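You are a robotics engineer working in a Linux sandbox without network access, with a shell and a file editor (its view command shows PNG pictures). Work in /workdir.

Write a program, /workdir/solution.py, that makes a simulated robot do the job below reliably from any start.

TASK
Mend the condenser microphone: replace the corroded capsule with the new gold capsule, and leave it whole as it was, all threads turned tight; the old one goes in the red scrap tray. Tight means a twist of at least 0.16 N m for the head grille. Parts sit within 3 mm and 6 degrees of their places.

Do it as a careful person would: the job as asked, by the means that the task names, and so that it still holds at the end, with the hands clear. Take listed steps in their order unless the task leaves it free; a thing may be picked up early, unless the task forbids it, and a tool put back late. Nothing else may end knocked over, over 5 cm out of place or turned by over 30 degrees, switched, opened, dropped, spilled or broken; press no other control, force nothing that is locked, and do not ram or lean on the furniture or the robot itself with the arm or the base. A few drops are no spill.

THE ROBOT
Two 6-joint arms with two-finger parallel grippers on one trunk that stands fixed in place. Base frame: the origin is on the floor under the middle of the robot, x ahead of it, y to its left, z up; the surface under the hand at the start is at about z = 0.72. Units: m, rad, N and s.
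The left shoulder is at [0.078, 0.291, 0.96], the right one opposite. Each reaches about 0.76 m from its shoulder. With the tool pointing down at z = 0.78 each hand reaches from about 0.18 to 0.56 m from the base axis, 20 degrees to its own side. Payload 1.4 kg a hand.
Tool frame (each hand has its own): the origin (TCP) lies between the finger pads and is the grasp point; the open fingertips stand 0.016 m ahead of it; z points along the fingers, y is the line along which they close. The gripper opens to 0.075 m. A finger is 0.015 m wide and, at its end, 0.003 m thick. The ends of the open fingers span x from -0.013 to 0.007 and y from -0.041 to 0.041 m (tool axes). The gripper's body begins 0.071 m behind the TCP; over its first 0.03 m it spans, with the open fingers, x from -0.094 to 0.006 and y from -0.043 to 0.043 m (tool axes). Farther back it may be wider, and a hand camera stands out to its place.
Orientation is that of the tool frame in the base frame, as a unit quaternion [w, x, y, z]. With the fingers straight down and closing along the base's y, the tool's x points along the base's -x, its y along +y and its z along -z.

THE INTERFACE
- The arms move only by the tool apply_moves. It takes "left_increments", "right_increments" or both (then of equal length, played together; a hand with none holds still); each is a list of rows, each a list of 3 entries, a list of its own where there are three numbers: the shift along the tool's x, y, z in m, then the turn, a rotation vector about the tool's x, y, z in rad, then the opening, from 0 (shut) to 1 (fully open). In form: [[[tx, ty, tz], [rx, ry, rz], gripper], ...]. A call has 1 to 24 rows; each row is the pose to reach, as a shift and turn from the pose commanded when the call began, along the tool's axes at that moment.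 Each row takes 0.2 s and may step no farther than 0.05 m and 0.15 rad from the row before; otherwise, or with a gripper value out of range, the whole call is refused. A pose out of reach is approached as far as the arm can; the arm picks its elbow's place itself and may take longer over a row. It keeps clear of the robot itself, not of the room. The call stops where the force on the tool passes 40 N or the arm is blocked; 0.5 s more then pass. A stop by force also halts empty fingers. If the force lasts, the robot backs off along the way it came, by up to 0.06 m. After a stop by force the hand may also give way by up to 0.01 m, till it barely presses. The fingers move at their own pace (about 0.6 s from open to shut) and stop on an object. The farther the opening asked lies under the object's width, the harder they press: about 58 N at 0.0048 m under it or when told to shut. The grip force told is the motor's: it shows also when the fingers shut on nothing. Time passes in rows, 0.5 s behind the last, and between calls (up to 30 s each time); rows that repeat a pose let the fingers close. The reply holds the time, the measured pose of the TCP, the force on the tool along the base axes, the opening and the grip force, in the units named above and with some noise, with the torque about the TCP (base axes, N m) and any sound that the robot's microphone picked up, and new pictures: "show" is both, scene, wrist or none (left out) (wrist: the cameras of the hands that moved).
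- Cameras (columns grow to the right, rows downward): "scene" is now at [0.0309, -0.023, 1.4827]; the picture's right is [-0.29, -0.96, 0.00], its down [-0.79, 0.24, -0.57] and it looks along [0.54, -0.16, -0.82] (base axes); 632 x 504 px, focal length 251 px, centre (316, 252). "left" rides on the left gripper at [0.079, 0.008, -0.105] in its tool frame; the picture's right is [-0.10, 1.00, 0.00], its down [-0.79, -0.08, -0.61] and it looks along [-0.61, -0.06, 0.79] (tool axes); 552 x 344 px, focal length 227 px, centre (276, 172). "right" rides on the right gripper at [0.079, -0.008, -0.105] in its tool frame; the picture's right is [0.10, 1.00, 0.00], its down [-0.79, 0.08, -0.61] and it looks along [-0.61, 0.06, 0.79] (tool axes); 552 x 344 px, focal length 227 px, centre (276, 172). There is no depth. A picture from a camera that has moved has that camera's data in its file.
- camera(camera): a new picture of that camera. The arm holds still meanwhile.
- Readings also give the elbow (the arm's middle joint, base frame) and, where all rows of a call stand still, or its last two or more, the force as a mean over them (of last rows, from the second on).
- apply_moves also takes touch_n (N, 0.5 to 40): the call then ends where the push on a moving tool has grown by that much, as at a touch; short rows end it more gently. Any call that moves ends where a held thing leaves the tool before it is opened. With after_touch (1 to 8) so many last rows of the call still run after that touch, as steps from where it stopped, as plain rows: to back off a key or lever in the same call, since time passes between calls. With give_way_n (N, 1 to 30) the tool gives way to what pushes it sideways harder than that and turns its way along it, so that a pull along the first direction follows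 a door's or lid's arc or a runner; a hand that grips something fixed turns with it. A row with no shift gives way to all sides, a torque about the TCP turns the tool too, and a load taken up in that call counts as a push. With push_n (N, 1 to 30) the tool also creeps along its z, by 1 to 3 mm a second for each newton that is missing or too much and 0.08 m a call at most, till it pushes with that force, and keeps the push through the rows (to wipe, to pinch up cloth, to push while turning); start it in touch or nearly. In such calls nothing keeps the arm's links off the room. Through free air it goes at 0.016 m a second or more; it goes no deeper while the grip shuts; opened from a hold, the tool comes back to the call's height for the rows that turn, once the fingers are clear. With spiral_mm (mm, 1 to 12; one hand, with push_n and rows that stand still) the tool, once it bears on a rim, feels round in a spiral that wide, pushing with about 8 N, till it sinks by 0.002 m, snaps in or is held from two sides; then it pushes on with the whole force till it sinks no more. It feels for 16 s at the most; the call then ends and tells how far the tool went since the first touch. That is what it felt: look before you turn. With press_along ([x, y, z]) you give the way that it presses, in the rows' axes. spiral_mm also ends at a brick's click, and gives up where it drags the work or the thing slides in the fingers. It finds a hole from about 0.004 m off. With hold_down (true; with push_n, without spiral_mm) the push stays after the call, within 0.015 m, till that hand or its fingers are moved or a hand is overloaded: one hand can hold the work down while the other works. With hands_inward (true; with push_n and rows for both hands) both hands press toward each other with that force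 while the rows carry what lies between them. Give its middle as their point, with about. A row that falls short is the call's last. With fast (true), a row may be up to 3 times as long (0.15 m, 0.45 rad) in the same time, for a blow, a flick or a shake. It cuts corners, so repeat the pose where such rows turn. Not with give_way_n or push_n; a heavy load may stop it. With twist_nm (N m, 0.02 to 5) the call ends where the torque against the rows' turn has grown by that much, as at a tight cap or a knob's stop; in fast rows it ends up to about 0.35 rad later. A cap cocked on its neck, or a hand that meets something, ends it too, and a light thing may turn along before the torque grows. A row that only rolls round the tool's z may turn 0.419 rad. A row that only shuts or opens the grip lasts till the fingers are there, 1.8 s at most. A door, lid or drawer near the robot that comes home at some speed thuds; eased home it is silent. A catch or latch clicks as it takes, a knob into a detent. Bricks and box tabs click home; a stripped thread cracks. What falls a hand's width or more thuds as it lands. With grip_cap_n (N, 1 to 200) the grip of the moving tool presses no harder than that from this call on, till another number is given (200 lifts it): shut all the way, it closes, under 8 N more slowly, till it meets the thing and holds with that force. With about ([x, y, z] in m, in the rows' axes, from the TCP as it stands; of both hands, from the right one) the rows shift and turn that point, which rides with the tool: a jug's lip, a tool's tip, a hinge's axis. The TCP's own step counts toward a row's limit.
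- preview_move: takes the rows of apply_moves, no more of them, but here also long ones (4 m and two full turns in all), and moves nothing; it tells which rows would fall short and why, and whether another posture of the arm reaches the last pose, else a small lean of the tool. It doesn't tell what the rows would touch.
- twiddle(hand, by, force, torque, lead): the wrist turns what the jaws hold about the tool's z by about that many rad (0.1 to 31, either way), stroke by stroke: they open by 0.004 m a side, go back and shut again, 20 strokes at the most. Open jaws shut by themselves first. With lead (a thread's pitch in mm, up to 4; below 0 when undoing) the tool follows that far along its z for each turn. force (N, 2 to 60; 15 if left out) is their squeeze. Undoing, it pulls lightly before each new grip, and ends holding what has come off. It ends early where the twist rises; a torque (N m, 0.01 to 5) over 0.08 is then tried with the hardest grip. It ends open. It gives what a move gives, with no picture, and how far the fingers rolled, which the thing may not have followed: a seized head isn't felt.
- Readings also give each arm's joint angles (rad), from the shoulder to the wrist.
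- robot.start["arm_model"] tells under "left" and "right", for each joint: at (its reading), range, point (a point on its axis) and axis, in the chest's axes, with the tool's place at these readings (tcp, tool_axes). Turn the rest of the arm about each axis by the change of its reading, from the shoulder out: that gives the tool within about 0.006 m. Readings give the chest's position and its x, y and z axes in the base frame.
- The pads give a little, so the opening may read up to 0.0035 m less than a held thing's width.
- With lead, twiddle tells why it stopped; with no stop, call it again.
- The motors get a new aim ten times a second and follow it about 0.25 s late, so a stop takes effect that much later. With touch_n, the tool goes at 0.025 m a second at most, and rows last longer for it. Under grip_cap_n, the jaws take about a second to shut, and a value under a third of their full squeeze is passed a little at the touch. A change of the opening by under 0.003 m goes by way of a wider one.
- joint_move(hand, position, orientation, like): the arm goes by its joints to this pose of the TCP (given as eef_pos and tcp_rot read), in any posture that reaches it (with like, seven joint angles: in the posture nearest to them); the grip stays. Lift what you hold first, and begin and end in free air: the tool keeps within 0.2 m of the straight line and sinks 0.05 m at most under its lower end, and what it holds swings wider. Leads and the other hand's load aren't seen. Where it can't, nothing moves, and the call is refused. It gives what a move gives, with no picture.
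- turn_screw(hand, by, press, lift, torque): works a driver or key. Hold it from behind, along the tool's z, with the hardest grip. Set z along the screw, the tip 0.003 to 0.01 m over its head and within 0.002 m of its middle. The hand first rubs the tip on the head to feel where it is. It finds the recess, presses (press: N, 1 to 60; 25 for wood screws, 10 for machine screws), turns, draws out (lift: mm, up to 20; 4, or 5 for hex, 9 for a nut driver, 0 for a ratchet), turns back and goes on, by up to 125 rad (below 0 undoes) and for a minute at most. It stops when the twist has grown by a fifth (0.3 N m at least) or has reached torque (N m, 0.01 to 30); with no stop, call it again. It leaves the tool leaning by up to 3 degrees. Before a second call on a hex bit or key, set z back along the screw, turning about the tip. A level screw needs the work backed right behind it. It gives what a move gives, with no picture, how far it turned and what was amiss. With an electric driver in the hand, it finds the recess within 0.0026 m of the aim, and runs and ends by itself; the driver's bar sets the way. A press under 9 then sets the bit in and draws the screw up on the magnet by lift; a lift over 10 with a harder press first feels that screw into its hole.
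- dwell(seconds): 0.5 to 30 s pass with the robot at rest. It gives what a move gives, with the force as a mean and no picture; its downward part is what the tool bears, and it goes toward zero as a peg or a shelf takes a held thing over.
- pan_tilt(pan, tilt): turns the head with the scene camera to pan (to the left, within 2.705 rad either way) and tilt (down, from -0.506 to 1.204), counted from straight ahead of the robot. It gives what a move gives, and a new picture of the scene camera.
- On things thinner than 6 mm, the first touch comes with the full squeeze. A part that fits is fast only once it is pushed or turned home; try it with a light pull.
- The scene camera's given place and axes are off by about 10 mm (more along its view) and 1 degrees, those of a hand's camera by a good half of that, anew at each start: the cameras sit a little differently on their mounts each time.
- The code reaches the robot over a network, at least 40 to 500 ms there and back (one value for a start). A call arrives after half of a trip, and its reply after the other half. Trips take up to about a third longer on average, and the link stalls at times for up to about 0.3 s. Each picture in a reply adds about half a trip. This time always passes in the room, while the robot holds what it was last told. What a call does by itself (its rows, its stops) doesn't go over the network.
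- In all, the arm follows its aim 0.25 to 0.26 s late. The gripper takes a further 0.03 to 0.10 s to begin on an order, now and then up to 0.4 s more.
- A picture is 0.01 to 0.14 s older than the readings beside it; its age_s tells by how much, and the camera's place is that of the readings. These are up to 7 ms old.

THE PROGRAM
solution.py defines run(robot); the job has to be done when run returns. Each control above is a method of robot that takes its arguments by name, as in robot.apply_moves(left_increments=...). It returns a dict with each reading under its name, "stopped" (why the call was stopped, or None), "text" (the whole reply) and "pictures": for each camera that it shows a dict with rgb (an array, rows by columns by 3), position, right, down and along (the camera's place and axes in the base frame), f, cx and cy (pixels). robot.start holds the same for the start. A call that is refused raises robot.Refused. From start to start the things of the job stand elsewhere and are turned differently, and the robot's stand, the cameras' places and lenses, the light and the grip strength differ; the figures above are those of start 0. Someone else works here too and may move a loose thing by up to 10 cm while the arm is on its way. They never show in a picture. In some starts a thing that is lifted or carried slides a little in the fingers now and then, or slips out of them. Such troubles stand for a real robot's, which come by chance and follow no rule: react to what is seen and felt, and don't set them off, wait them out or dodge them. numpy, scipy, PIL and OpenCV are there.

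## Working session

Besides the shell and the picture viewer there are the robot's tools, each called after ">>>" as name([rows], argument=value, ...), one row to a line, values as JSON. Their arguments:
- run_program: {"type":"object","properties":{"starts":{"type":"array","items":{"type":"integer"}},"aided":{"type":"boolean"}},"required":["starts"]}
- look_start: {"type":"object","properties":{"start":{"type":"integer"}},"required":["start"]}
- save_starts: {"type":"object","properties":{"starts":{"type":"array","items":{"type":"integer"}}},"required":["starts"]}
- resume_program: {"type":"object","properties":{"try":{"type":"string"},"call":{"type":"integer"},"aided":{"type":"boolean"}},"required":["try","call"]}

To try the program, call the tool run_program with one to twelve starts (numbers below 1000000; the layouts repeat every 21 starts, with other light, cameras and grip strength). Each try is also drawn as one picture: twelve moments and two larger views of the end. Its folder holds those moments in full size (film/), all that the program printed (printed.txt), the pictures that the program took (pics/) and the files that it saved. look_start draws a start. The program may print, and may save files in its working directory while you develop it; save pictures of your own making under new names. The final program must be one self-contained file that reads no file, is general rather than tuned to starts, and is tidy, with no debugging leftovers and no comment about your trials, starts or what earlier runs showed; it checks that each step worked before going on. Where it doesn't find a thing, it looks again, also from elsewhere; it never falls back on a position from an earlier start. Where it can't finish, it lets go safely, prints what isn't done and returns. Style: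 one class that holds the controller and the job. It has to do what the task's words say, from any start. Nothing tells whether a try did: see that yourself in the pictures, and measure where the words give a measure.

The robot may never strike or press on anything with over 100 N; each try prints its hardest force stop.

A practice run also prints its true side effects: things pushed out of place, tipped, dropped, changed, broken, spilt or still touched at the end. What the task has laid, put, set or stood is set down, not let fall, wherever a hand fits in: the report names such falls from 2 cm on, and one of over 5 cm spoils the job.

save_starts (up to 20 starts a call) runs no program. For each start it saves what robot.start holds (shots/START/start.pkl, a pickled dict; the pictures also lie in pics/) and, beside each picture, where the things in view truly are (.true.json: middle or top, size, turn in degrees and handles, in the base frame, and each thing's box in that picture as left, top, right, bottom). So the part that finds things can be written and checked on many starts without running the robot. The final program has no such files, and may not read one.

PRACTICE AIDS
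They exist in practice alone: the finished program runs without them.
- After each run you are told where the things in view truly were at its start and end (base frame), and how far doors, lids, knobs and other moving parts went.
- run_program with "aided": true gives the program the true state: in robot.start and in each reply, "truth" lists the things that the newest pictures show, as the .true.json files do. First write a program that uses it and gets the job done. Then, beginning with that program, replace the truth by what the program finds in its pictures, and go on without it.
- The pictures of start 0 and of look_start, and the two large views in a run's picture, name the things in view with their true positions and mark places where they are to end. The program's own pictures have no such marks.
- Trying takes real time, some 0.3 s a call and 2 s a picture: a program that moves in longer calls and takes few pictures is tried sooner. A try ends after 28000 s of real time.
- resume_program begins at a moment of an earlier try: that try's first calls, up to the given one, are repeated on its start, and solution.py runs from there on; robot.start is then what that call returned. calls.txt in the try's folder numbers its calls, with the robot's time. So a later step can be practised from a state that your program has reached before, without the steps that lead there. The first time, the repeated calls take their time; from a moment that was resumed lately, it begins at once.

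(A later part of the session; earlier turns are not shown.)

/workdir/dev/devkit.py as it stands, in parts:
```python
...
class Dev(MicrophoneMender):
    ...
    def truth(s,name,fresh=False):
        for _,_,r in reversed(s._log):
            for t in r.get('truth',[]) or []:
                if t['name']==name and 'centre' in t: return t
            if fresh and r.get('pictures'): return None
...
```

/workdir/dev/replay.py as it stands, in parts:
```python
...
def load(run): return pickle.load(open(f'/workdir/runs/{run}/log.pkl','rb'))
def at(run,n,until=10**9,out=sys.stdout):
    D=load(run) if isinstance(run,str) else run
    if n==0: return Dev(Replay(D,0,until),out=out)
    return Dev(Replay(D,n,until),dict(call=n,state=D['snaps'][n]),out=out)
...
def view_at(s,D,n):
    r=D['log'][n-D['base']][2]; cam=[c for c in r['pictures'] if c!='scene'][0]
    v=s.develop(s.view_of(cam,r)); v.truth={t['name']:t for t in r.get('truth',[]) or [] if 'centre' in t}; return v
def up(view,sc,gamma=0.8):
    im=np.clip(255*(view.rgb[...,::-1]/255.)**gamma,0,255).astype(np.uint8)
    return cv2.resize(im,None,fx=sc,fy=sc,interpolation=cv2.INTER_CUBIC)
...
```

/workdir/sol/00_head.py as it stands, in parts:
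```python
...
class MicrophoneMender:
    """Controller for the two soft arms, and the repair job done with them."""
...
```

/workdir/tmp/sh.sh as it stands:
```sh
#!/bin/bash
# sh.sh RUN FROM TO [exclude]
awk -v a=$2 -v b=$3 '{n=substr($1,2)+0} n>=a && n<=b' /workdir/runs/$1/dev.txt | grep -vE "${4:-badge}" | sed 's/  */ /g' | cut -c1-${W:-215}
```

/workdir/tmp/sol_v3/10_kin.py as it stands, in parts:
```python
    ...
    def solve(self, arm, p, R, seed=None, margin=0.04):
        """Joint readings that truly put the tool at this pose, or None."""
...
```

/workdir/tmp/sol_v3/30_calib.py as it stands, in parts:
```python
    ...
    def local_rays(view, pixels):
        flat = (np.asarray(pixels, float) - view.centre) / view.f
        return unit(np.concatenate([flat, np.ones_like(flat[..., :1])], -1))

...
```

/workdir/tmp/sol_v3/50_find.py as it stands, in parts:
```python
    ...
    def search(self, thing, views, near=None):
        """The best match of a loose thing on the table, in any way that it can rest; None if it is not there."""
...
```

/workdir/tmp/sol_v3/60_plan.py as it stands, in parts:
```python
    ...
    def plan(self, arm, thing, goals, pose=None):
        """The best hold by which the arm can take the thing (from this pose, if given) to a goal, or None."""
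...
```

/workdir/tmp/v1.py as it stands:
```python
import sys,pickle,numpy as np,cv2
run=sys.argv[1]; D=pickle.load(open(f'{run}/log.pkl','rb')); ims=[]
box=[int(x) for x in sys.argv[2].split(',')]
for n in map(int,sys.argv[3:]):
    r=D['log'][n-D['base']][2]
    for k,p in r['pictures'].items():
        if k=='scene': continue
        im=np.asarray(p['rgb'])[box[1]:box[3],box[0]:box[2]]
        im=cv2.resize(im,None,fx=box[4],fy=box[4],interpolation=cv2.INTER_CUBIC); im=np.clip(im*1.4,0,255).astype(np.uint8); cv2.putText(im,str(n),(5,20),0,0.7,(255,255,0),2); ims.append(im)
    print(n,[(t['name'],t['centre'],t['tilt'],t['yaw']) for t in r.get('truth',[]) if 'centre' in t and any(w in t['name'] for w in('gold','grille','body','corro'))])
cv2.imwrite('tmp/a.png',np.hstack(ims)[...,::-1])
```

View /workdir/tmp/a.png

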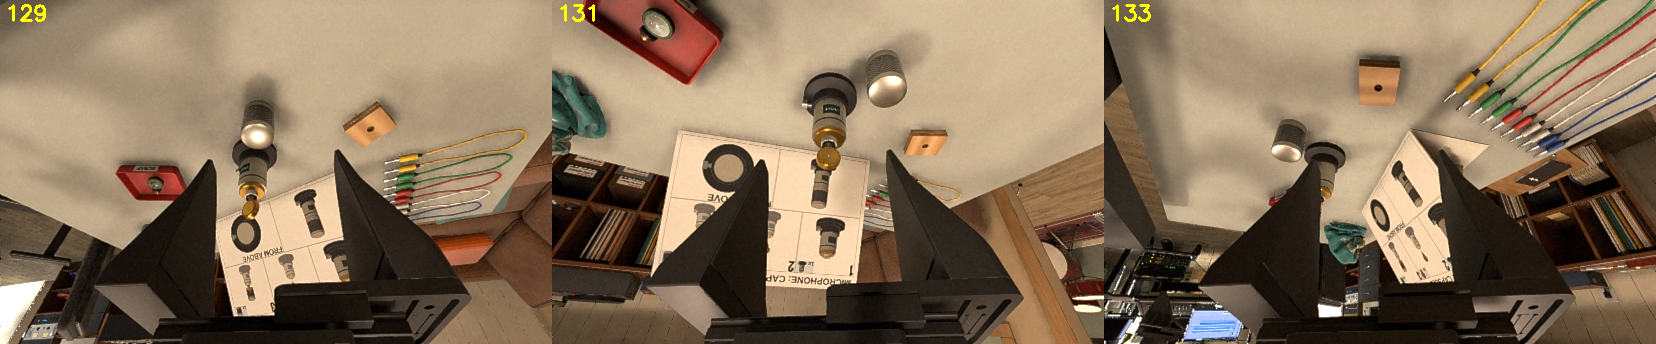

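```bash
cd /workdir; sed -n 40,80p dev/replay.py; cat > tmp/s1.py <<'E'
import sys; sys.path.insert(0,'/workdir/dev')
from replay import *
for run,snap,calls in (('028_start40',127,[[125],[129,131,133],[129,131,133,135,137,139]]),('028_start21',123,[[121],[125,127,129],[125,127,129,131,133,135]])):
    D=load(run); s=at(D,snap)
    for cs in calls:
        views=[view_at(s,D,n) for n in cs]
        for heart in (0,-0.015,-0.025):
            s.grille.heart=heart
            r=MicrophoneMender.search(s,s.grille,views,near=s.grille.p if len(cs)==1 else None)
            print(run,cs,heart,r and (round(r.score,2),r.p,r.R[2,2].round(2)), views[0].truth.get('head grille',{}).get('centre'))
E
python tmp/s1.py; python tmp/v1.py runs/028_start21 0,0,552,344,1 121 125 133
```

```text
    im=cv2.copyMakeBorder(im,h,h,h,h,cv2.BORDER_CONSTANT); u=np.clip(u,0,im.shape[1]-2*h); v=np.clip(v,0,im.shape[0]-2*h)
    c=np.ascontiguousarray(im[v:v+2*h,u:u+2*h][::-1,::-1]); cv2.putText(c,str(label),(3,14),0,0.5,(0,255,0),1); return c
def Rz(a): return turn([0,0,a])
def draw(m,v,things,sc=4,gamma=0.7):
    im=up(v,sc,gamma=gamma)
    for t in things:
        e=m.outline(v,t,[o for o in things if o is not t])
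        if not len(e.points): continue
        px=m.project(v,t.p+e.points@t.R.T); off,cl=m.find_edges(v,e,px,2)
        ok=(cl>0.5)&(np.abs(off)<1.2)
        viz.dots(im,px[ok],sc,(0,255,0),1); viz.dots(im,px[~ok],sc,(255,0,255),1)
    return im
CAP=1e9; MAXSET=1e9
028_start40 [125] 0 (np.float64(0.53), array([0.4006, 0.1396, 0.7406]), np.float64(-0.0)) [0.406, 0.141, 0.753]
028_start40 [125] -0.015 (np.float64(0.81), array([0.3962, 0.14  , 0.7479]), np.float64(1.0)) [0.406, 0.141, 0.753]
028_start40 [125] -0.025 (np.float64(0.81), array([0.3962, 0.14  , 0.7479]), np.float64(1.0)) [0.406, 0.141, 0.753]
028_start40 [129, 131, 133] 0 None [0.406, 0.141, 0.753]
028_start40 [129, 131, 133] -0.015 (np.float64(0.75), array([0.3977, 0.1439, 0.7459]), np.float64(1.0)) [0.406, 0.141, 0.753]
028_start40 [129, 131, 133] -0.025 (np.float64(0.75), array([0.3977, 0.1439, 0.7459]), np.float64(1.0)) [0.406, 0.141, 0.753]
028_start40 [129, 131, 133, 135, 137, 139] 0 None [0.406, 0.141, 0.753]
028_start40 [129, 131, 133, 135, 137, 139] -0.015 (np.float64(0.77), array([0.3968, 0.1423, 0.749 ]), np.float64(1.0)) [0.406, 0.141, 0.753]
028_start40 [129, 131, 133, 135, 137, 139] -0.025 (np.float64(0.77), array([0.3968, 0.1422, 0.749 ]), np.float64(1.0)) [0.406, 0.141, 0.753]
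028_start21 [121] 0 None [0.202, 0.274, 0.753]
028_start21 [121] -0.015 (np.float64(0.7), array([0.2112, 0.2751, 0.7516]), np.float64(1.0)) [0.202, 0.274, 0.753]
028_start21 [121] -0.025 (np.float64(0.7), array([0.2112, 0.2751, 0.7516]), np.float64(1.0)) [0.202, 0.274, 0.753]
028_start21 [125, 127, 129] 0 None [0.202, 0.274, 0.753]
028_start21 [125, 127, 129] -0.015 None [0.202, 0.274, 0.753]
028_start21 [125, 127, 129] -0.025 (np.float64(0.79), array([0.2136, 0.2756, 0.7536]), np.float64(1.0)) [0.202, 0.274, 0.753]
028_start21 [125, 127, 129, 131, 133, 135] 0 None [0.202, 0.274, 0.753]
028_start21 [125, 127, 129, 131, 133, 135] -0.015 None [0.202, 0.274, 0.753]
028_start21 [125, 127, 129, 131, 133, 135] -0.025 None [0.202, 0.274, 0.753]
121 [('microphone body', [0.329, 0.124, 0.777], 0, -41.0), ('gold capsule', [0.329, 0.124, 0.85], 0, -41.0), ('head grille', [0.202, 0.274, 0.753], 0, 37.0), ('corroded capsule', [0.444, -0.259, 0.739], 72, 5.0)]
125 [('microphone body', [0.329, 0.124, 0.777], 0, -41.0), ('gold capsule', [0.329, 0.124, 0.85], 0, -41.0), ('head grille', [0.202, 0.274, 0.753], 0, 37.0), ('corroded capsule', [0.444, -0.259, 0.739], 72, 5.0)]
133 [('microphone body', [0.329, 0.124, 0.777], 0, -41.0), ('gold capsule', [0.329, 0.124, 0.85], 0, -41.0), ('head grille', [0.202, 0.274, 0.753], 0, 37.0), ('corroded capsule', [0.444, -0.259, 0.739], 72, 5.0)]
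```

View /workdir/tmp/a.png

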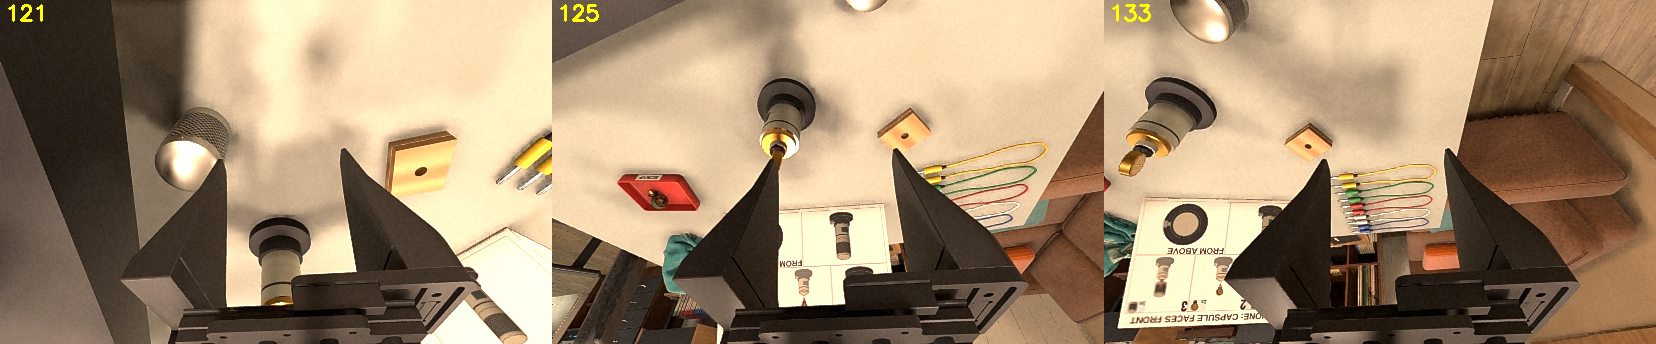

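View /workdir/start0/pics/000_scene.png

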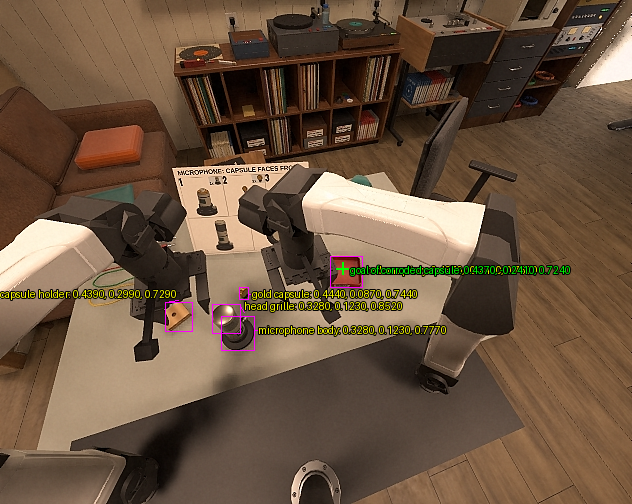

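```bash
cd /workdir; cat > tmp/s2.py <<'E'
import sys; sys.path.insert(0,'/workdir/dev')
from replay import *
D=load('028_start21'); s=at(D,123)
v=view_at(s,D,121)
def ray(px): return s.local_rays(v,px)@v.R.T
for px in [(113,2),(125,150),(133,260)]:
    r=ray(px); print('foot',v.p+r*(s.level-v.p[2])/r[2])
x=None
r=ray((125,150)); x=(v.p+r*(s.level-v.p[2])/r[2])[0]
for px in [(2,45),(45,200),(84,340)]:
    r=ray(px); print('top',v.p+r*(x-v.p[0])/r[0])
print(v.p,s.level,s.left.points)
cv2.imwrite('tmp/a.png',up(v,2))
s._out=open('/dev/null','w')
s.clutter=np.zeros((0,3)); s.gold.p=None
s.grille.on='table'; s.grille.R=np.eye(3)
s.mic.p=np.array([0.45,-0.0,s.level]); 
for x in np.arange(0.18,0.62,0.03):
    row=''
    for y in np.arange(0.57,-0.12,-0.04):
        s.grille.p=np.array([x,y,s.level+0.0333])
        pl=MicrophoneMender.plan(s,s.left,s.grille,s.on_boss)
        row+=f'{pl.cost:4.1f} ' if pl else '  -  '
    print(f'{x:.2f}',row,flush=True)
print('    ',' '.join(f'{y:4.2f}' for y in np.arange(0.57,-0.12,-0.04)))
E
time python tmp/s2.py
```

```text
foot [0.1321 0.3638 0.7182]
foot [0.1286 0.2273 0.7182]
foot [0.1214 0.0025 0.7182]
top [0.1286 0.346  0.8083]
top [0.1286 0.2497 0.8183]
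top [0.1286 0.0416 0.8399]
[0.248  0.3998 0.9314] 0.7182301396606442 [[0.0602 0.3001 0.919 ]
 [0.0783 0.2915 0.9599]
 [0.1021 0.2802 1.2226]
 [0.3295 0.1721 1.2384]
 [0.366  0.1548 1.1649]
 [0.3307 0.1714 1.1291]]
0.18  1.6  1.6   -    -    -    -    -    -    -    -    -    -    -    -    -    -    -    -  
0.21  1.3  1.6   -    -    -    -    -    -    -    -    -    -    -    -    -    -    -    -  
0.24  1.3  1.4  2.0  3.3   -    -    -    -    -    -    -    -    -    -    -    -    -    -  
0.27  1.3  1.3  1.4  1.7  1.7  1.4  2.0  2.0  1.5  1.7  1.8  1.7  1.4  1.2  1.2  1.6  1.3  1.1 
0.30  1.3  1.3  1.5  1.4  1.6  1.6  1.8  1.5  1.3  1.2  1.2  1.2  1.1  1.5  1.4  1.4  1.2  1.1 
0.33  1.4  1.1  1.1  1.1  1.2  1.4  1.5  1.4  1.2  1.5  1.3  1.0  1.0  1.1  1.1  1.1  1.1  1.1 
0.36  1.2  1.3  1.0  1.1  1.1  1.1  1.2  1.2  1.1  1.1  1.2  1.1  1.1  1.1  1.9  1.7  1.1  1.2 
0.39  1.1  1.1  1.3  1.1  1.2  1.0  1.2  1.2  1.1  1.2  1.1  1.2  1.2   -    -    -   2.1  2.0 
0.42  1.1  1.1  1.1  1.2  1.2  1.3  1.2  1.4  1.1  1.2  1.2  1.2  1.8   -    -    -    -    -  
0.45  1.1  1.2  1.1  1.4  1.1  1.2  1.1  1.1  1.3  1.1  1.2  1.2  2.2   -    -    -    -    -  
0.48  1.1  1.1  1.1  1.3  1.2  1.1  1.1  1.1  1.0  1.2  1.2  1.2  1.4   -    -    -    -    -  
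0.51  2.0  1.2  1.2  1.1  1.1  1.1  1.1  1.2  1.1  1.3  1.1  1.2  1.3   -    -    -    -    -  
0.54   -   2.9  1.2  1.3  1.2  1.3  1.1  1.0  1.1  1.1  1.1  1.1  1.9   -    -    -    -    -  
0.57   -    -    -   2.8  1.7  1.1  1.1  1.3  1.1  1.3  2.0   -    -    -    -    -    -    -  
0.60   -    -    -    -    -    -    -    -    -    -    -    -    -    -    -    -    -    -  
     0.57 0.53 0.49 0.45 0.41 0.37 0.33 0.29 0.25 0.21 0.17 0.13 0.09 0.05 0.01 -0.03 -0.07 -0.11
real	1m39.632s
user	1m39.700s
sys	0m0.104s
```

View /workdir/tmp/a.png

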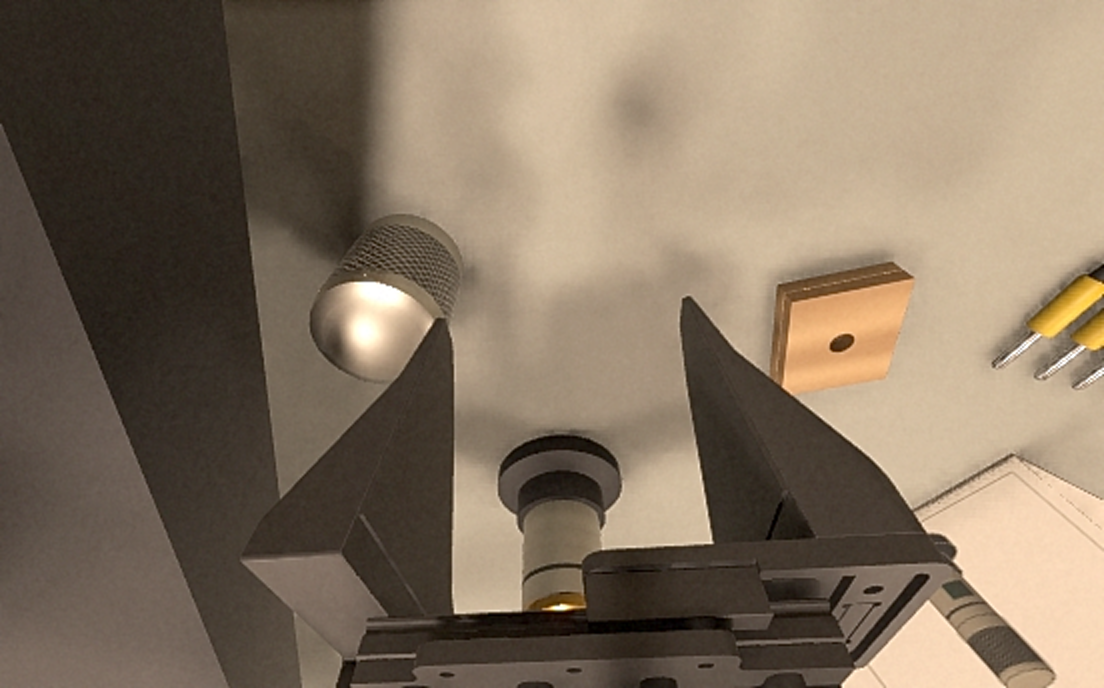

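```bash
cd /workdir; cat > tmp/s3.py <<'E'
import sys; sys.path.insert(0,'/workdir/dev')
from replay import *
D=load('028_start21'); s=at(D,123)
v=view_at(s,D,121)
def ray(px): return s.local_rays(v,px)@v.R.T
for n,pts in (('foot',[(113,2),(150,340)]),('top',[(2,66),(112,340)])):
    for px in pts:
        r=ray(px); print(n,'dz/dx',r[2]/r[0], 'cam',v.p)
p=D['log'][0][2]['pictures']['scene']
im=np.asarray(p['rgb']); cv2.imwrite('tmp/a.png',cv2.resize(np.clip(im[...,::-1]*1.5,0,255).astype(np.uint8),None,fx=2,fy=2))
print({k:p[k] for k in p if k!='rgb'})
E
python tmp/s3.py; grep -rn "stand" dev/*.py notes* 2>/dev/null | head
```

```text
foot dz/dx 1.840467765447255 cam [0.248  0.3998 0.9314]
foot dz/dx 1.9216657591667683 cam [0.248  0.3998 0.9314]
top dz/dx 1.000331368837421 cam [0.248  0.3998 0.9314]
top dz/dx 1.0285030264296868 cam [0.248  0.3998 0.9314]
{'position': array([ 0.0232, -0.0125,  1.473 ]), 'right': array([-0.1776, -0.9841,  0.    ]), 'down': array([-0.8748,  0.1579, -0.4581]), 'along': array([ 0.4508, -0.0814, -0.8889]), 'f': 261.4, 'cx': 316.0, 'cy': 252.0, 'age_s': 0.122}
dev/devkit.py:81:for _n in 'draw_near pick set_down scrap plug_in put_on unscrew screw_down straddle find take_over land enter stand_clear plan_halfway approach_mic retreat find_tray'.split(): _trace(_n,False)
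```

View /workdir/tmp/a.png

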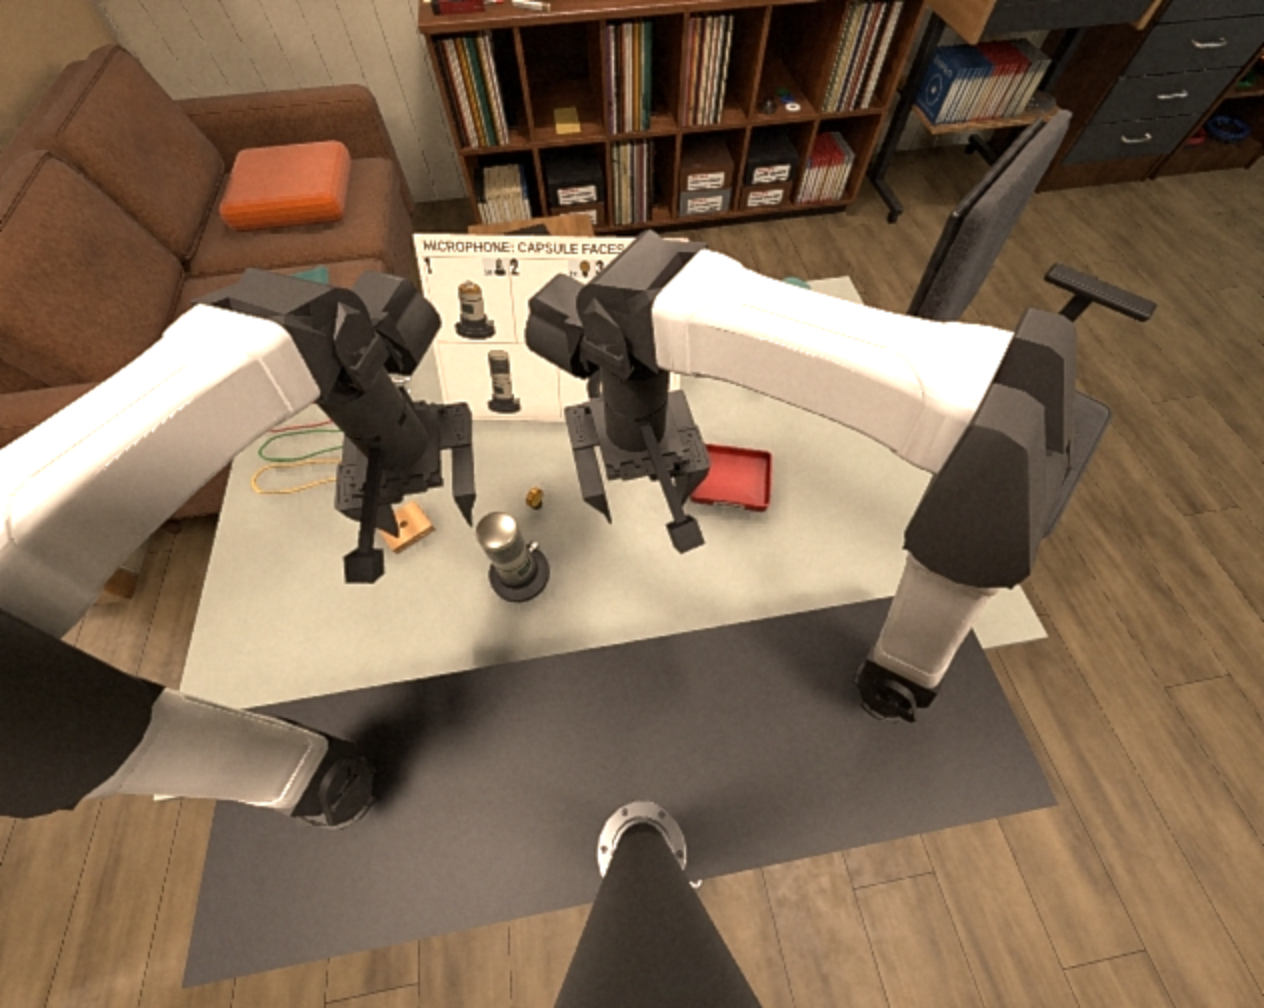

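```bash
cd /workdir; python - <<'E'
import numpy as np
P=np.array([0.0232,-0.0125,1.473]);A=np.array([[-0.1776,-0.9841,0],[-0.8748,0.1579,-0.4581],[0.4508,-0.0814,-0.8889]]).T
def ray(u,v): return A@np.array([(u/2-316)/261.4,(v/2-252)/261.4,1])
for u,v in((250,707),(570,652),(890,597)):
    r=ray(u,v); k=r[0]/r[2]
    # x = P0 + k (z-P2);  z = 0.9314+1.01(x-0.248)
    z=np.linalg.solve([[1,-k],[-1.01,1]],[P[0]-k*P[2],0.9314-1.01*0.248]); print(z)
for u,v in((186,985),(1055,803),(215,800),(975,630)):
    r=ray(u,v); print(P+r*(0.85-P[2])/r[2])
E
```

```text
[0.16453476 0.84710011]
[0.16162252 0.84415875]
[0.15838927 0.84089316]
[-0.07309781  0.41701451  0.85      ]
[-0.08138949 -0.4386972   0.85      ]
[0.07591621 0.41771783 0.85      ]
[ 0.10015911 -0.44204198  0.85      ]
```

```bash
cd /workdir; tmp/sh.sh 028_start32 74 156; echo; echo =====48;  tmp/sh.sh 028_start48 62 107
```

```text
[74 t=222] track grille True sup 0.92 moved [-0.2 -0.2 0.5] T[0.359, 0.145, 0.753] y-96.0 t0 d[-2. -5. -0.4] yaw-0 tilt0.8
[74 t=222] == ADVANCE [('micr', 'table', False), ('gril', 'table', False), ('corr', 'mic', False), ('gold', 'table', False)] cpu 15
[74 t=222] plan left corroded capsule in_tray (np.float64(2.92), array([-0.002, 0. , 0.004]), array([-0.2 , 0. , -0.98])) 1.9s
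[74 t=222] plan right corroded capsule in_tray (np.float64(1.18), array([-0.002, 0. , 0.004]), array([-0.72, 0. , -0.7 ])) 0.2s
[75 t=228] go p [0.2489 0.4497 0.973 ] z [ 0.179 0.005 -0.984] dq [ -6 -15 -22 16 -20 -14] roll -0.667 F [0.1, -0.1, -2.9] w 0.0704
[88 t=271] search microphone 13 (np.float64(0.75), array([0.5082, 0.1488, 0.7165]), 'T[0.519, 0.149, 0.777] y-57.0 t0 d[-10.2 -1.1 -4. ] yaw0 tilt1.1')
[88 t=271] pick right corroded capsule 
[90 t=286] go 0.054 p [0.4698 0.1233 0.9103] z [ 0.637 0.293 -0.714] dq [ -1 27 -23 -18 18 6] roll 0.38 F [-4.8, -7.4, -0.8] w 0.0539
[91 t=287] track microphone True sup 0.92 moved [0. 2.4 2.9] T[0.519, 0.149, 0.777] y-57.0 t0 d[-0.6 -4. 2.5] yaw0 tilt0.7
[91 t=287] rider corroded capsule True sup 0.90 rel [ 0.3 0.1 137.7] T[0.519, 0.149, 0.85] y-57.0 t0 d[ 0.2 -4.7 3.2] yaw125 tilt0.9
[92 t=291] come_down 0.06 p [0.5163 0.1441 0.874 ] z [ 0.6 0.423 -0.679] dq [-3 12 0 -5 -6 -5] roll 0.211 F [-2.0, -1.8, 0.1] w 0.0539
[93 t=292] track microphone True sup 0.89 moved [ 0.3 -1.5 0.9] T[0.519, 0.149, 0.777] y-57.0 t0 d[ 0.5 -5.4 3.4] yaw0 tilt1.2
[93 t=292] rider corroded capsule True sup 0.93 rel [ 0.1 0.1 136.9] T[0.519, 0.149, 0.85] y-57.0 t0 d[ 2. -5.8 3.3] yaw-34 tilt0.9
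[93 t=292] !! Setback the corroded capsule is out of reach
[93 t=292] retreat
[94 t=295] lift 0.0409 False p [0.4901 0.1263 0.8933] z [ 0.59 0.423 -0.687] dq [ 0 -14 -17 9 7 1] roll 0.217 F [1.2, 0.8, -1.2] w 0.0539
[95 t=298] lift 0.0216 True p [0.4893 0.1251 0.9067] z [ 0.583 0.417 -0.697] dq [ 1 -15 -12 3 2 0] roll 0.218 F [1.5, 2.6, -0.8] w 0.0539
[95 t=298] == ADVANCE [('micr', 'table', False), ('gril', 'table', False), ('corr', 'mic', False), ('gold', 'table', False)] cpu 25
[95 t=298] plan left corroded capsule in_tray (np.float64(3.24), array([-0.002, 0. , 0.004]), array([-0.2 , 0. , -0.98])) 4.4s
[95 t=298] plan right corroded capsule in_tray (np.float64(1.49), array([-0.002, 0. , 0.004]), array([-0.81, 0. , -0.58])) 0.4s
[95 t=298] pick right corroded capsule 
[96 t=305] go 0.054 p [0.4911 0.0997 0.8817] z [ 0.452 0.661 -0.6 ] dq [ -6 -41 18 -20 -20 -14] roll -0.083 F [4.4, 4.7, -1.1] w 0.0539
[97 t=306] track microphone True sup 0.88 moved [1.6 0.7 1.3] T[0.519, 0.149, 0.777] y-57.0 t0 d[ 1.3 -5.3 4.7] yaw0 tilt1.2
[97 t=306] rider corroded capsule True sup 0.75 rel [ -0.1 0.1 138.1] T[0.519, 0.149, 0.85] y-57.0 t0 d[ 1.8 -6.6 5.8] yaw10 tilt1.1
[97 t=306] !! Setback the corroded capsule is out of reach
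[97 t=306] retreat
[98 t=309] lift 0.0332 False p [0.4763 0.0788 0.8986] z [ 0.45 0.657 -0.604] dq [ -2 -15 2 -3 -3 -1] roll -0.091 F [0.1, 0.7, -1.0] w 0.0539
[99 t=310] lift 0.0163 True p [0.4761 0.0794 0.912 ] z [ 0.447 0.656 -0.608] dq [ -1 -12 -4 0 0 0] roll -0.09 F [-0.3, -1.1, -0.7] w 0.0539
[99 t=310] == ADVANCE [('micr', 'table', False), ('gril', 'table', False), ('corr', 'mic', False), ('gold', 'table', False)] cpu 31
[99 t=310] plan left corroded capsule in_tray (np.float64(3.26), array([-0.002, 0. , 0.004]), array([-0.2 , 0. , -0.98])) 3.8s
[99 t=310] plan right corroded capsule in_tray (np.float64(2.9), array([-0.002, 0. , 0.004]), array([-0.8 , -0.2 , -0.57])) 0.6s
[101 t=322] go p [ 0.2606 -0.4507 0.9827] z [ 0.229 0.004 -0.973] dq [ -9 -17 14 16 20 -11] roll -0.58 F [3.3, -1.2, 0.1] w 0.0539
[101 t=322] pick left corroded capsule 
[102 t=327] go 0.054 p [0.5194 0.1582 0.9359] z [ 0.102 -0.182 -0.978] dq [ 2 18 -6 4 -20 -14] roll -1.095 F [-7.2, 2.7, -2.0] w 0.0542
[103 t=328] track microphone True sup 0.88 moved [-3.7 -3.4 -5. ] T[0.519, 0.149, 0.777] y-57.0 t0 d[-2. -7. -0.2] yaw-0 tilt1.0
[103 t=328] rider corroded capsule True sup 0.94 rel [ -0.2 -0.1 137.5] T[0.519, 0.149, 0.85] y-57.0 t0 d[-1.1 -6.3 0.2] yaw128 tilt0.6
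[105 t=336] come_down 0.06 p [0.5157 0.137 0.8646] z [ 0.161 0.095 -0.982] dq [-2 5 -8 9 12 9] roll 0.908 F [-4.7, 1.1, -1.8] w 0.0542
[106 t=337] track microphone True sup 0.94 moved [ 2.9 6.1 -1.2] T[0.519, 0.149, 0.777] y-57.0 t0 d[ 0.6 -1.6 -1.5] yaw0 tilt0.4
[106 t=337] rider corroded capsule True sup 0.90 rel [ 0.3 0.2 137.2] T[0.519, 0.149, 0.85] y-57.0 t0 d[ 1.3 -1.6 -1.3] yaw124 tilt1.0
[108 t=348] settle 0.0018 2 miss [ 0.4 0.2 -0.3] p [0.5179 0.1457 0.8601] z [ 0.147 0.105 -0.984] dq [ 0 -6 -4 -3 0 1] roll 0.84 F [4.2, -1.7, 0.9] w 0.0542
[109 t=349] track microphone True sup 0.94 moved [ 0.2 -1.2 0.5] T[0.519, 0.149, 0.777] y-57.0 t0 d[ 0.7 -2.7 -1. ] yaw-0 tilt0.4
[109 t=349] rider corroded capsule True sup 0.93 rel [ 0.3 0.2 137.2] T[0.519, 0.149, 0.85] y-57.0 t0 d[ 1.4 -2.5 -0.8] yaw124 tilt1.0
[110 t=351] grasp corroded capsule p [0.5181 0.145 0.8599] z [ 0.148 0.104 -0.984] dq [-1 -7 -4 -1 1 0] roll 0.84 F [-0.8, 0.5, 0.2] w 0.0325
[111 t=354] > apply_moves heard: pop
[111 t=354] lift 0.06 p [0.5137 0.1468 0.9117] z [ 0.167 0.096 -0.981] dq [ 1 -16 -18 -1 0 0] roll 0.84 F [0.1, 0.2, -0.6] w 0.0325
[112 t=355] hold corroded capsule sup 0.94 [-1.7 0.1 3.1] up [-0.181 0.001 -0.984] T[0.514, 0.151, 0.902] y-57.0 t1 d[ 1.8 -3. -0.4] yaw123 tilt1.1
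[112 t=355] scrap left 
[113 t=360] go p [ 0.5197 -0.1648 0.8359] z [ 0.478 -0.458 -0.749] dq [ 3 9 26 -43 -21 -14] roll -0.033 F [-1.6, 2.4, 0.8] w 0.0325
[114 t=362] hold corroded capsule sup 0.68 [-1.6 -0. 2.7] up [-0.175 0.002 -0.985] T[0.527, -0.163, 0.826] y-134.0 t31 d[-2.4 -6.7 2.4] yaw45 tilt31.4
[114 t=362] search_tray -> True
[114 t=362] land left lost
[114 t=362] !! Setback the corroded capsule cannot be put down as it is held
[114 t=362] retreat
[115 t=365] lift 0.06 False p [ 0.5184 -0.1617 0.8865] z [ 0.494 -0.471 -0.731] dq [ 2 -69 102 -67 -3 0] roll -0.033 F [-0.9, 1.6, -0.3] w 0.0325
[116 t=367] lift 0.0284 True p [ 0.5176 -0.1601 0.9153] z [ 0.508 -0.485 -0.712] dq [ 1 -9 6 -12 0 0] roll -0.033 F [0.0, 1.2, -0.7] w 0.0325
[116 t=367] == ADVANCE [('micr', 'table', False), ('gril', 'table', False), ('corr', 'hand', False), ('gold', 'table', False)] cpu 37
[116 t=367] set_down left 
[117 t=371] go p [0.4164 0.0221 0.7936] z [ 0.119 -0.087 -0.989] dq [ -8 -41 14 -13 -21 -14] roll -0.131 F [5.0, -4.8, -2.0] w 0.0325
[117 t=371] land left table
[118 t=374] come_down 0.045 p [0.4204 0.019 0.7602] z [ 0.144 -0.12 -0.982] dq [ -5 3 -4 2 -11 -5] roll -0.14 F [-0.9, 0.4, 0.3] w 0.0325
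[119 t=375] hold corroded capsule sup 0.95 [-1.8 0.1 3.2] up [-0.189 0.003 -0.982] T[0.423, 0.022, 0.749] y-134.0 t2 d[-0.6 -4.4 0.9] yaw46 tilt0.6
[120 t=378] lower 0.0137 p [0.4182 0.0206 0.7547] z [ 0.133 -0.112 -0.985] dq [ -5 37 -3 0 -10 -5] roll -0.14 F [-3.3, 2.1, 4.0] w 0.0325
[122 t=380] let_go table 0.0525 p [0.4186 0.0201 0.7558] z [ 0.137 -0.113 -0.984] dq [-1 -3 -6 0 -3 0] roll -0.14 F [2.3, -1.3, -0.9] w 0.0527
[123 t=384] lift 0.075 p [0.4078 0.0283 0.8291] z [ 0.132 -0.107 -0.985] dq [ -2 -13 5 -12 -2 1] roll -0.142 F [1.8, -1.8, -0.6] w 0.0527
[124 t=384] track corroded capsule True sup 0.95 moved [-0.4 -0. 0.3] T[0.421, 0.024, 0.744] y-134.0 t0 d[-1. -5.4 1.5] yaw46 tilt0.3
[124 t=384] == ADVANCE [('micr', 'table', False), ('gril', 'table', False), ('corr', 'table', False), ('gold', 'table', False)] cpu 38
[124 t=384] plan left corroded capsule in_tray None 5.1s
[124 t=384] plan right corroded capsule in_tray (np.float64(0.96), array([-0.002, 0. , 0.004]), array([ 0.1, 0. , -1. ])) 0.3s
[125 t=396] go p [0.256 0.4561 0.9831] z [ 0.207 0.029 -0.978] dq [ -6 -17 15 13 -20 -10] roll -0.67 F [2.7, 1.3, 1.4] w 0.0527
[125 t=396] pick right corroded capsule 
[127 t=403] go 0.054 p [0.4227 0.0164 0.8282] z [-0.073 0.095 -0.993] dq [ 3 27 -24 3 18 13] roll 1.413 F [-3.2, -3.1, -0.4] w 0.0539
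[128 t=404] track corroded capsule True sup 0.91 moved [ 0. -0.7 1.3] T[0.421, 0.024, 0.744] y-134.0 t0 d[-1. -6. 2.9] yaw46 tilt0.6
[129 t=407] come_down 0.06 p [0.4204 0.0215 0.7652] z [-0.072 0.093 -0.993] dq [ 1 16 -20 13 10 -1] roll 1.433 F [-4.6, -3.1, 0.1] w 0.0539
[130 t=408] track corroded capsule True sup 0.91 moved [-0.6 -0.7 0.7] T[0.421, 0.024, 0.744] y-134.0 t0 d[-1.7 -6.7 3.6] yaw46 tilt1.2
[132 t=419] settle 0.0018 2 miss [-0.7 -0.8 -1.6] p [0.4191 0.0191 0.7609] z [-0.088 0.082 -0.993] dq [ 0 -2 1 -3 1 1] roll 1.428 F [-1.2, -0.1, -0.6] w 0.0539
[133 t=420] track corroded capsule True sup 0.86 moved [ 1.4 -0.2 0.3] T[0.421, 0.024, 0.744] y-134.0 t0 d[-0.4 -6.8 3.9] yaw46 tilt1.6
[134 t=422] grasp corroded capsule p [0.4189 0.0191 0.761 ] z [-0.089 0.081 -0.993] dq [ 0 -2 1 -3 2 1] roll 1.428 F [-0.4, 0.2, -0.9] w 0.0325
[135 t=425] lift 0.06 p [0.4168 0.0174 0.8145] z [-0.102 0.072 -0.992] dq [ 0 -17 -2 -3 1 3] roll 1.426 F [1.3, 1.8, -0.7] w 0.0325
[136 t=426] hold corroded capsule sup 0.94 [-3. 0. 4.7] up [ 0.089 0.015 -0.996] T[0.418, 0.022, 0.798] y-134.0 t1 d[ 0.2 -6.5 4. ] yaw46 tilt2.8
[136 t=426] scrap right 
[137 t=431] go p [ 0.5243 -0.196 0.8033] z [ 0.593 0.148 -0.792] dq [ -5 -35 12 -25 21 -12] roll 0.076 F [3.9, 1.4, -1.1] w 0.0325
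[138 t=432] hold corroded capsule sup 0.92 [-3.2 0. 5.1] up [ 0.084 0.01 -0.996] T[0.534, -0.186, 0.794] y-78.0 t44 d[ 0.7 -7.8 1.8] yaw102 tilt42.4
[138 t=432] search_tray -> True
[138 t=432] find_tray
[139 t=437] go 0.075 p [ 0.2766 -0.2148 0.9718] z [ 0.156 0.052 -0.986] dq [ 2 -18 19 11 19 6] roll 0.229 F [4.2, -0.1, 1.6] w 0.0325
[140 t=438] hold corroded capsule sup 0.93 [-3.1 0.1 4.8] up [ 0.088 0.02 -0.996] T[0.279, -0.207, 0.957] y-79.0 t16 d[ 3. -6.5 3.2] yaw103 tilt14.4
[141 t=442] go 0.075 p [ 0.3589 -0.0293 0.973 ] z [ 0.246 -0.142 -0.959] dq [ 4 17 -19 17 18 13] roll 1.405 F [-2.8, -2.9, -1.7] w 0.0325
[142 t=443] hold corroded capsule sup 0.89 [-4. 0.4 6.1] up [ 0.074 0.023 -0.997] T[0.362, -0.026, 0.959] y-124.0 t23 d[ 4. -7.4 2.4] yaw57 tilt20.7
[143 t=449] go 0.075 p [ 0.4192 -0.4219 0.9628] z [ 0.177 0.26 -0.949] dq [ -4 -36 18 -19 -21 -12] roll -1.176 F [4.2, -1.1, 1.8] w 0.0325
[144 t=450] hold corroded capsule sup 0.86 [ 1.1 0.1 -0.6] up [ 0.144 0.052 -0.988] T[0.42, -0.41, 0.95] y-39.0 t25 d[ 0.7 -10.3 6.4] yaw140 tilt26.6
[144 t=450] search_tray -> True
[144 t=450] !! Setback the scrap tray is not where it was
[144 t=450] retreat
[144 t=450] == ADVANCE [('micr', 'table', False), ('gril', 'table', False), ('corr', 'hand', False), ('gold', 'table', False)] cpu 45
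[144 t=450] scrap right 
[145 t=454] go p [ 0.5365 -0.178 0.8265] z [ 0.629 0.179 -0.756] dq [ 5 20 15 -27 23 14] roll 0.051 F [0.8, -1.3, 1.3] w 0.0325
[146 t=455] hold corroded capsule sup 0.93 [-0.6 0.2 1.7] up [ 0.124 0.034 -0.992] T[0.547, -0.17, 0.819] y-75.0 t47 d[-3.7 -6.1 1.5] yaw105 tilt48.0
[146 t=455] search_tray -> True
[146 t=455] land right lost
[147 t=458] come_down 0.045 p [ 0.5372 -0.1674 0.7539] z [ 0.616 0.18 -0.767] dq [ 1 4 -2 -11 12 -1] roll 0.065 F [0.0, -0.9, 0.3] w 0.0325
[148 t=460] hold corroded capsule sup 0.58 [-1.9 0.3 3.4] up [ 0.101 0.036 -0.994] T[0.549, -0.159, 0.745] y-75.0 t46 d[-3.1 -5.9 2.3] yaw105 tilt45.7
[149 t=462] lower 0.0107 p [ 0.5366 -0.1676 0.7519] z [ 0.614 0.18 -0.769] dq [ 1 39 -2 -9 13 1] roll 0.063 F [-3.6, -0.6, 4.0] w 0.0325
[151 t=465] let_go lost 0.0525 p [ 0.5372 -0.1672 0.7532] z [ 0.615 0.182 -0.767] dq [ 0 0 0 -3 3 1] roll 0.063 F [-0.8, 0.3, -0.8] w 0.0527
[152 t=468] lift 0.075 p [ 0.4892 -0.1819 0.807 ] z [ 0.607 0.18 -0.774] dq [ 1 -10 -2 -4 2 1] roll 0.063 F [2.2, -1.1, -0.7] w 0.0527
[154 t=470] lies_in_tray -> True
[154 t=470] == ADVANCE [('micr', 'table', False), ('gril', 'table', False), ('corr', 'tray', True), ('gold', 'table', False)] cpu 46
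[154 t=470] plan left gold capsule in_socket (np.float64(0.69), array([-0.002, 0. , 0.004]), array([-0.2 , 0. , -0.98])) 0.2s
[155 t=475] go p [ 0.2486 -0.4497 0.971 ] z [ 0.173 -0.002 -0.985] dq [ -7 -18 -24 18 -17 -17] roll -0.573 F [0.3, 1.2, -2.5] w 0.0747
[155 t=475] pick left gold capsule 
[156 t=480] go 0.054 p [0.5292 0.2761 0.8217] z [ 0.146 -0.127 -0.981] dq [ 5 28 -22 -23 6 10] roll -0.672 F [-6.5, -0.2, 0.2] w 0.0536

=====48
[62 t=184] track grille True sup 0.60 moved [-0. 0.1 0.8] T[0.334, 0.177, 0.753] y49.0 t0 d[ 0.4 4.9 -3.4] yaw0 tilt0.5
[62 t=184] == ADVANCE [('micr', 'table', False), ('gril', 'table', False), ('corr', 'mic', False), ('gold', 'table', False)] cpu 14
[62 t=184] plan left corroded capsule in_tray None 1.9s
[62 t=184] plan right corroded capsule in_tray (np.float64(1.09), array([-0.002, 0. , 0.004]), array([-0.72, 0. , -0.7 ])) 0.5s
[63 t=190] go p [0.2514 0.4532 0.9761] z [ 0.188 0.013 -0.982] dq [ -4 -20 -15 21 -18 -9] roll -0.614 F [0.7, -0.4, -2.1] w 0.0699
[76 t=231] search microphone 13 (np.float64(0.61), array([0.4811, 0.0954, 0.7145]), 'T[0.476, 0.101, 0.777] y-57.0 t0 d[ 5.7 -6. -6. ] yaw0 tilt0.8')
[76 t=231] pick right corroded capsule 
[78 t=244] go 0.054 p [0.4318 0.0762 0.9051] z [ 0.6 0.362 -0.714] dq [ 1 33 -26 -27 14 12] roll 0.19 F [-2.1, -2.1, 0.6] w 0.0541
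[79 t=246] track microphone True sup 0.84 moved [ 0.5 7.2 -1.1] T[0.476, 0.101, 0.777] y-57.0 t0 d[ 2.8 10.5 -6.5] yaw0 tilt1.1
[79 t=246] rider corroded capsule True sup 0.90 rel [ 0.2 0.2 138.1] T[0.476, 0.101, 0.85] y-57.0 t0 d[ 4.3 10.3 -5.4] yaw118 tilt1.3
[80 t=249] come_down 0.06 p [0.4758 0.1086 0.8596] z [ 0.627 0.35 -0.696] dq [ -1 12 -15 -1 -2 4] roll 0.23 F [-2.1, -2.4, -0.4] w 0.0541
[81 t=250] track microphone True sup 0.77 moved [ 1. -2.1 0.4] T[0.476, 0.101, 0.777] y-57.0 t0 d[ 4.3 8.5 -6.1] yaw0 tilt1.5
[81 t=250] rider corroded capsule True sup 0.91 rel [ 0.2 0.4 137.7] T[0.476, 0.101, 0.85] y-57.0 t0 d[ 6.4 8.3 -5.5] yaw122 tilt1.5
[82 t=255] settle 0.0018 2 miss [-0.8 0.6 -0.5] p [0.4798 0.1064 0.8539] z [ 0.592 0.379 -0.712] dq [ 1 -4 -7 1 -1 1] roll 0.162 F [1.2, 1.1, -0.3] w 0.0541
[83 t=256] track microphone True sup 0.69 moved [-0.6 2. 0.4] T[0.476, 0.101, 0.777] y-57.0 t0 d[ 3.5 10.6 -5.7] yaw0 tilt1.3
[83 t=256] rider corroded capsule True sup 0.88 rel [ -0.3 -0.1 137.7] T[0.476, 0.101, 0.85] y-57.0 t0 d[ 5. 10.1 -5. ] yaw-35 tilt0.5
[83 t=256] !! Setback the corroded capsule is out of reach
[83 t=256] retreat
[84 t=260] lift 0.06 False p [0.4448 0.0835 0.8924] z [ 0.585 0.378 -0.717] dq [ 4 -15 -3 1 6 6] roll 0.173 F [1.3, 1.4, -1.3] w 0.0541
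[85 t=262] lift 0.0226 True p [0.447 0.084 0.9131] z [ 0.583 0.376 -0.72 ] dq [ 3 -17 7 -5 0 0] roll 0.173 F [2.1, 1.8, 0.2] w 0.0541
[85 t=262] == ADVANCE [('micr', 'table', False), ('gril', 'table', False), ('corr', 'mic', False), ('gold', 'table', False)] cpu 25
[85 t=262] plan left corroded capsule in_tray None 2.7s
[85 t=262] plan right corroded capsule in_tray (np.float64(1.49), array([-0.002, 0. , 0.004]), array([-0.81, 0. , -0.58])) 0.7s
[85 t=262] pick right corroded capsule 
[86 t=267] go 0.054 p [0.4481 0.0679 0.8763] z [ 0.457 0.646 -0.611] dq [ -6 -32 16 -33 -16 -9] roll -0.148 F [3.1, 3.9, -0.2] w 0.0541
[87 t=268] track microphone True sup 0.76 moved [ 0.4 -1.6 0.6] T[0.476, 0.101, 0.777] y-57.0 t0 d[ 4. 8.7 -5.1] yaw0 tilt1.4
[87 t=268] rider corroded capsule True sup 0.67 rel [ 0.3 0.1 138. ] T[0.476, 0.101, 0.85] y-57.0 t0 d[ 5.9 8.2 -4.2] yaw-50 tilt2.2
[88 t=272] come_down 0.06 p [0.4758 0.1075 0.8598] z [ 0.598 0.552 -0.581] dq [ -1 13 -15 -1 13 15] roll 0.045 F [-1.6, -2.6, -0.1] w 0.0541
[89 t=273] track microphone True sup 0.68 moved [ 3.4 2.1 -1. ] T[0.476, 0.101, 0.777] y-57.0 t0 d[ 5.4 10.1 -6.2] yaw-0 tilt1.4
[89 t=273] rider corroded capsule True sup 0.86 rel [ 0.2 0.3 138. ] T[0.476, 0.101, 0.85] y-57.0 t0 d[ 4.9 8.8 -5.2] yaw-70 tilt2.2
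[90 t=278] > apply_moves heard: pop
[91 t=284] settle 0.0018 2 miss [ 0.2 -0.1 0.5] p [0.4763 0.1082 0.8524] z [ 0.782 0.289 -0.552] dq [ -2 -4 -11 6 -2 -1] roll 0.311 F [1.2, 0.0, -0.7] w 0.0541
[92 t=285] track microphone True sup 0.68 moved [-1.3 -1.5 0.4] T[0.476, 0.101, 0.777] y-57.0 t0 d[ 5. 9.4 -5.8] yaw0 tilt0.5
[92 t=285] rider corroded capsule True sup 0.85 rel [ 0.4 -0.1 139.4] T[0.476, 0.101, 0.851] y-62.0 t0 d[ 5.7 8.9 -4.4] yaw-75 tilt1.6
[93 t=290] settle 0.0018 2 miss [ 0.6 0.4 -1.6] p [0.4768 0.1082 0.8564] z [ 0.781 0.229 -0.581] dq [ -2 1 -11 0 -2 0] roll 0.389 F [1.3, 0.1, -0.3] w 0.0541
[94 t=291] track microphone True sup 0.73 moved [ 0.9 0.1 -0. ] T[0.476, 0.101, 0.777] y-57.0 t0 d[ 5.2 9.4 -5.8] yaw-0 tilt0.7
[94 t=291] rider corroded capsule True sup 0.87 rel [ 1. -0.1 139.4] T[0.476, 0.101, 0.851] y-62.0 t0 d[ 5.5 8.8 -4.4] yaw-80 tilt1.5
[95 t=293] grasp corroded capsule p [0.4769 0.1081 0.8565] z [ 0.781 0.229 -0.581] dq [ -2 1 -11 0 -2 0] roll 0.389 F [-0.4, 0.1, -0.1] w 0.0333
[96 t=296] lift 0.06 p [0.4791 0.1093 0.9088] z [ 0.777 0.224 -0.588] dq [ 0 -25 5 0 0 2] roll 0.387 F [1.3, 1.5, -0.5] w 0.0333
[97 t=297] hold corroded capsule sup 0.92 [-1.2 -0.4 5.8] up [-0.807 -0.005 -0.591] T[0.477, 0.102, 0.903] y-62.0 t1 d[ 7.4 8.6 -4.1] yaw-81 tilt1.6
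[97 t=297] scrap right 
[98 t=302] go p [ 0.5576 -0.2563 0.8331] z [ 0.281 0.011 -0.96 ] dq [ -3 31 -27 22 -15 -15] roll -0.007 F [-6.9, -0.4, -1.4] w 0.0333
[99 t=303] hold corroded capsule sup 0.80 [-0.9 -0.4 5.2] up [-0.797 -0.004 -0.604] T[0.55, -0.264, 0.831] y-75.0 t38 d[ 5.6 7.1 -8.7] yaw-91 tilt36.5
[99 t=303] search_tray -> True
[99 t=303] land right lost
[100 t=306] come_down 0.045 p [ 0.5505 -0.2551 0.7615] z [ 0.248 0.015 -0.969] dq [ 3 4 -8 -4 -10 -7] roll -0.016 F [-3.2, 0.1, 0.5] w 0.0333
[101 t=307] hold corroded capsule sup 0.80 [-0.4 -0.4 4.7] up [-0.791 -0.007 -0.611] T[0.543, -0.264, 0.76] y-75.0 t40 d[ 4.5 8.2 -8.7] yaw-89 tilt37.9
[102 t=310] lower 0.013 p [ 0.5445 -0.2557 0.748 ] z [ 0.219 0.011 -0.976] dq [ 3 22 -6 -6 -12 -9] roll -0.014 F [-4.2, 0.5, 1.7] w 0.0333
[104 t=312] let_go lost 0.0525 p [ 0.5452 -0.2567 0.7483] z [ 0.222 0.01 -0.975] dq [ 0 0 -9 3 -3 0] roll -0.014 F [-3.0, -0.6, 0.2] w 0.0523
[105 t=315] lift 0.075 p [ 0.5252 -0.2579 0.8161] z [ 0.205 0.009 -0.979] dq [ -1 -12 -12 -4 -1 1] roll -0.014 F [1.3, 0.2, -0.7] w 0.0523
[107 t=318] lies_in_tray -> True
[107 t=318] == ADVANCE [('micr', 'table', False), ('gril', 'table', False), ('corr', 'tray', True), ('gold', 'table', False)] cpu 31
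[107 t=318] plan left gold capsule in_socket (np.float64(4.36), array([-0.002, 0. , 0.004]), array([-0.05, -0.39, -0.92])) 1.3s
[107 t=318] plan right gold capsule in_socket None 0.1s
```

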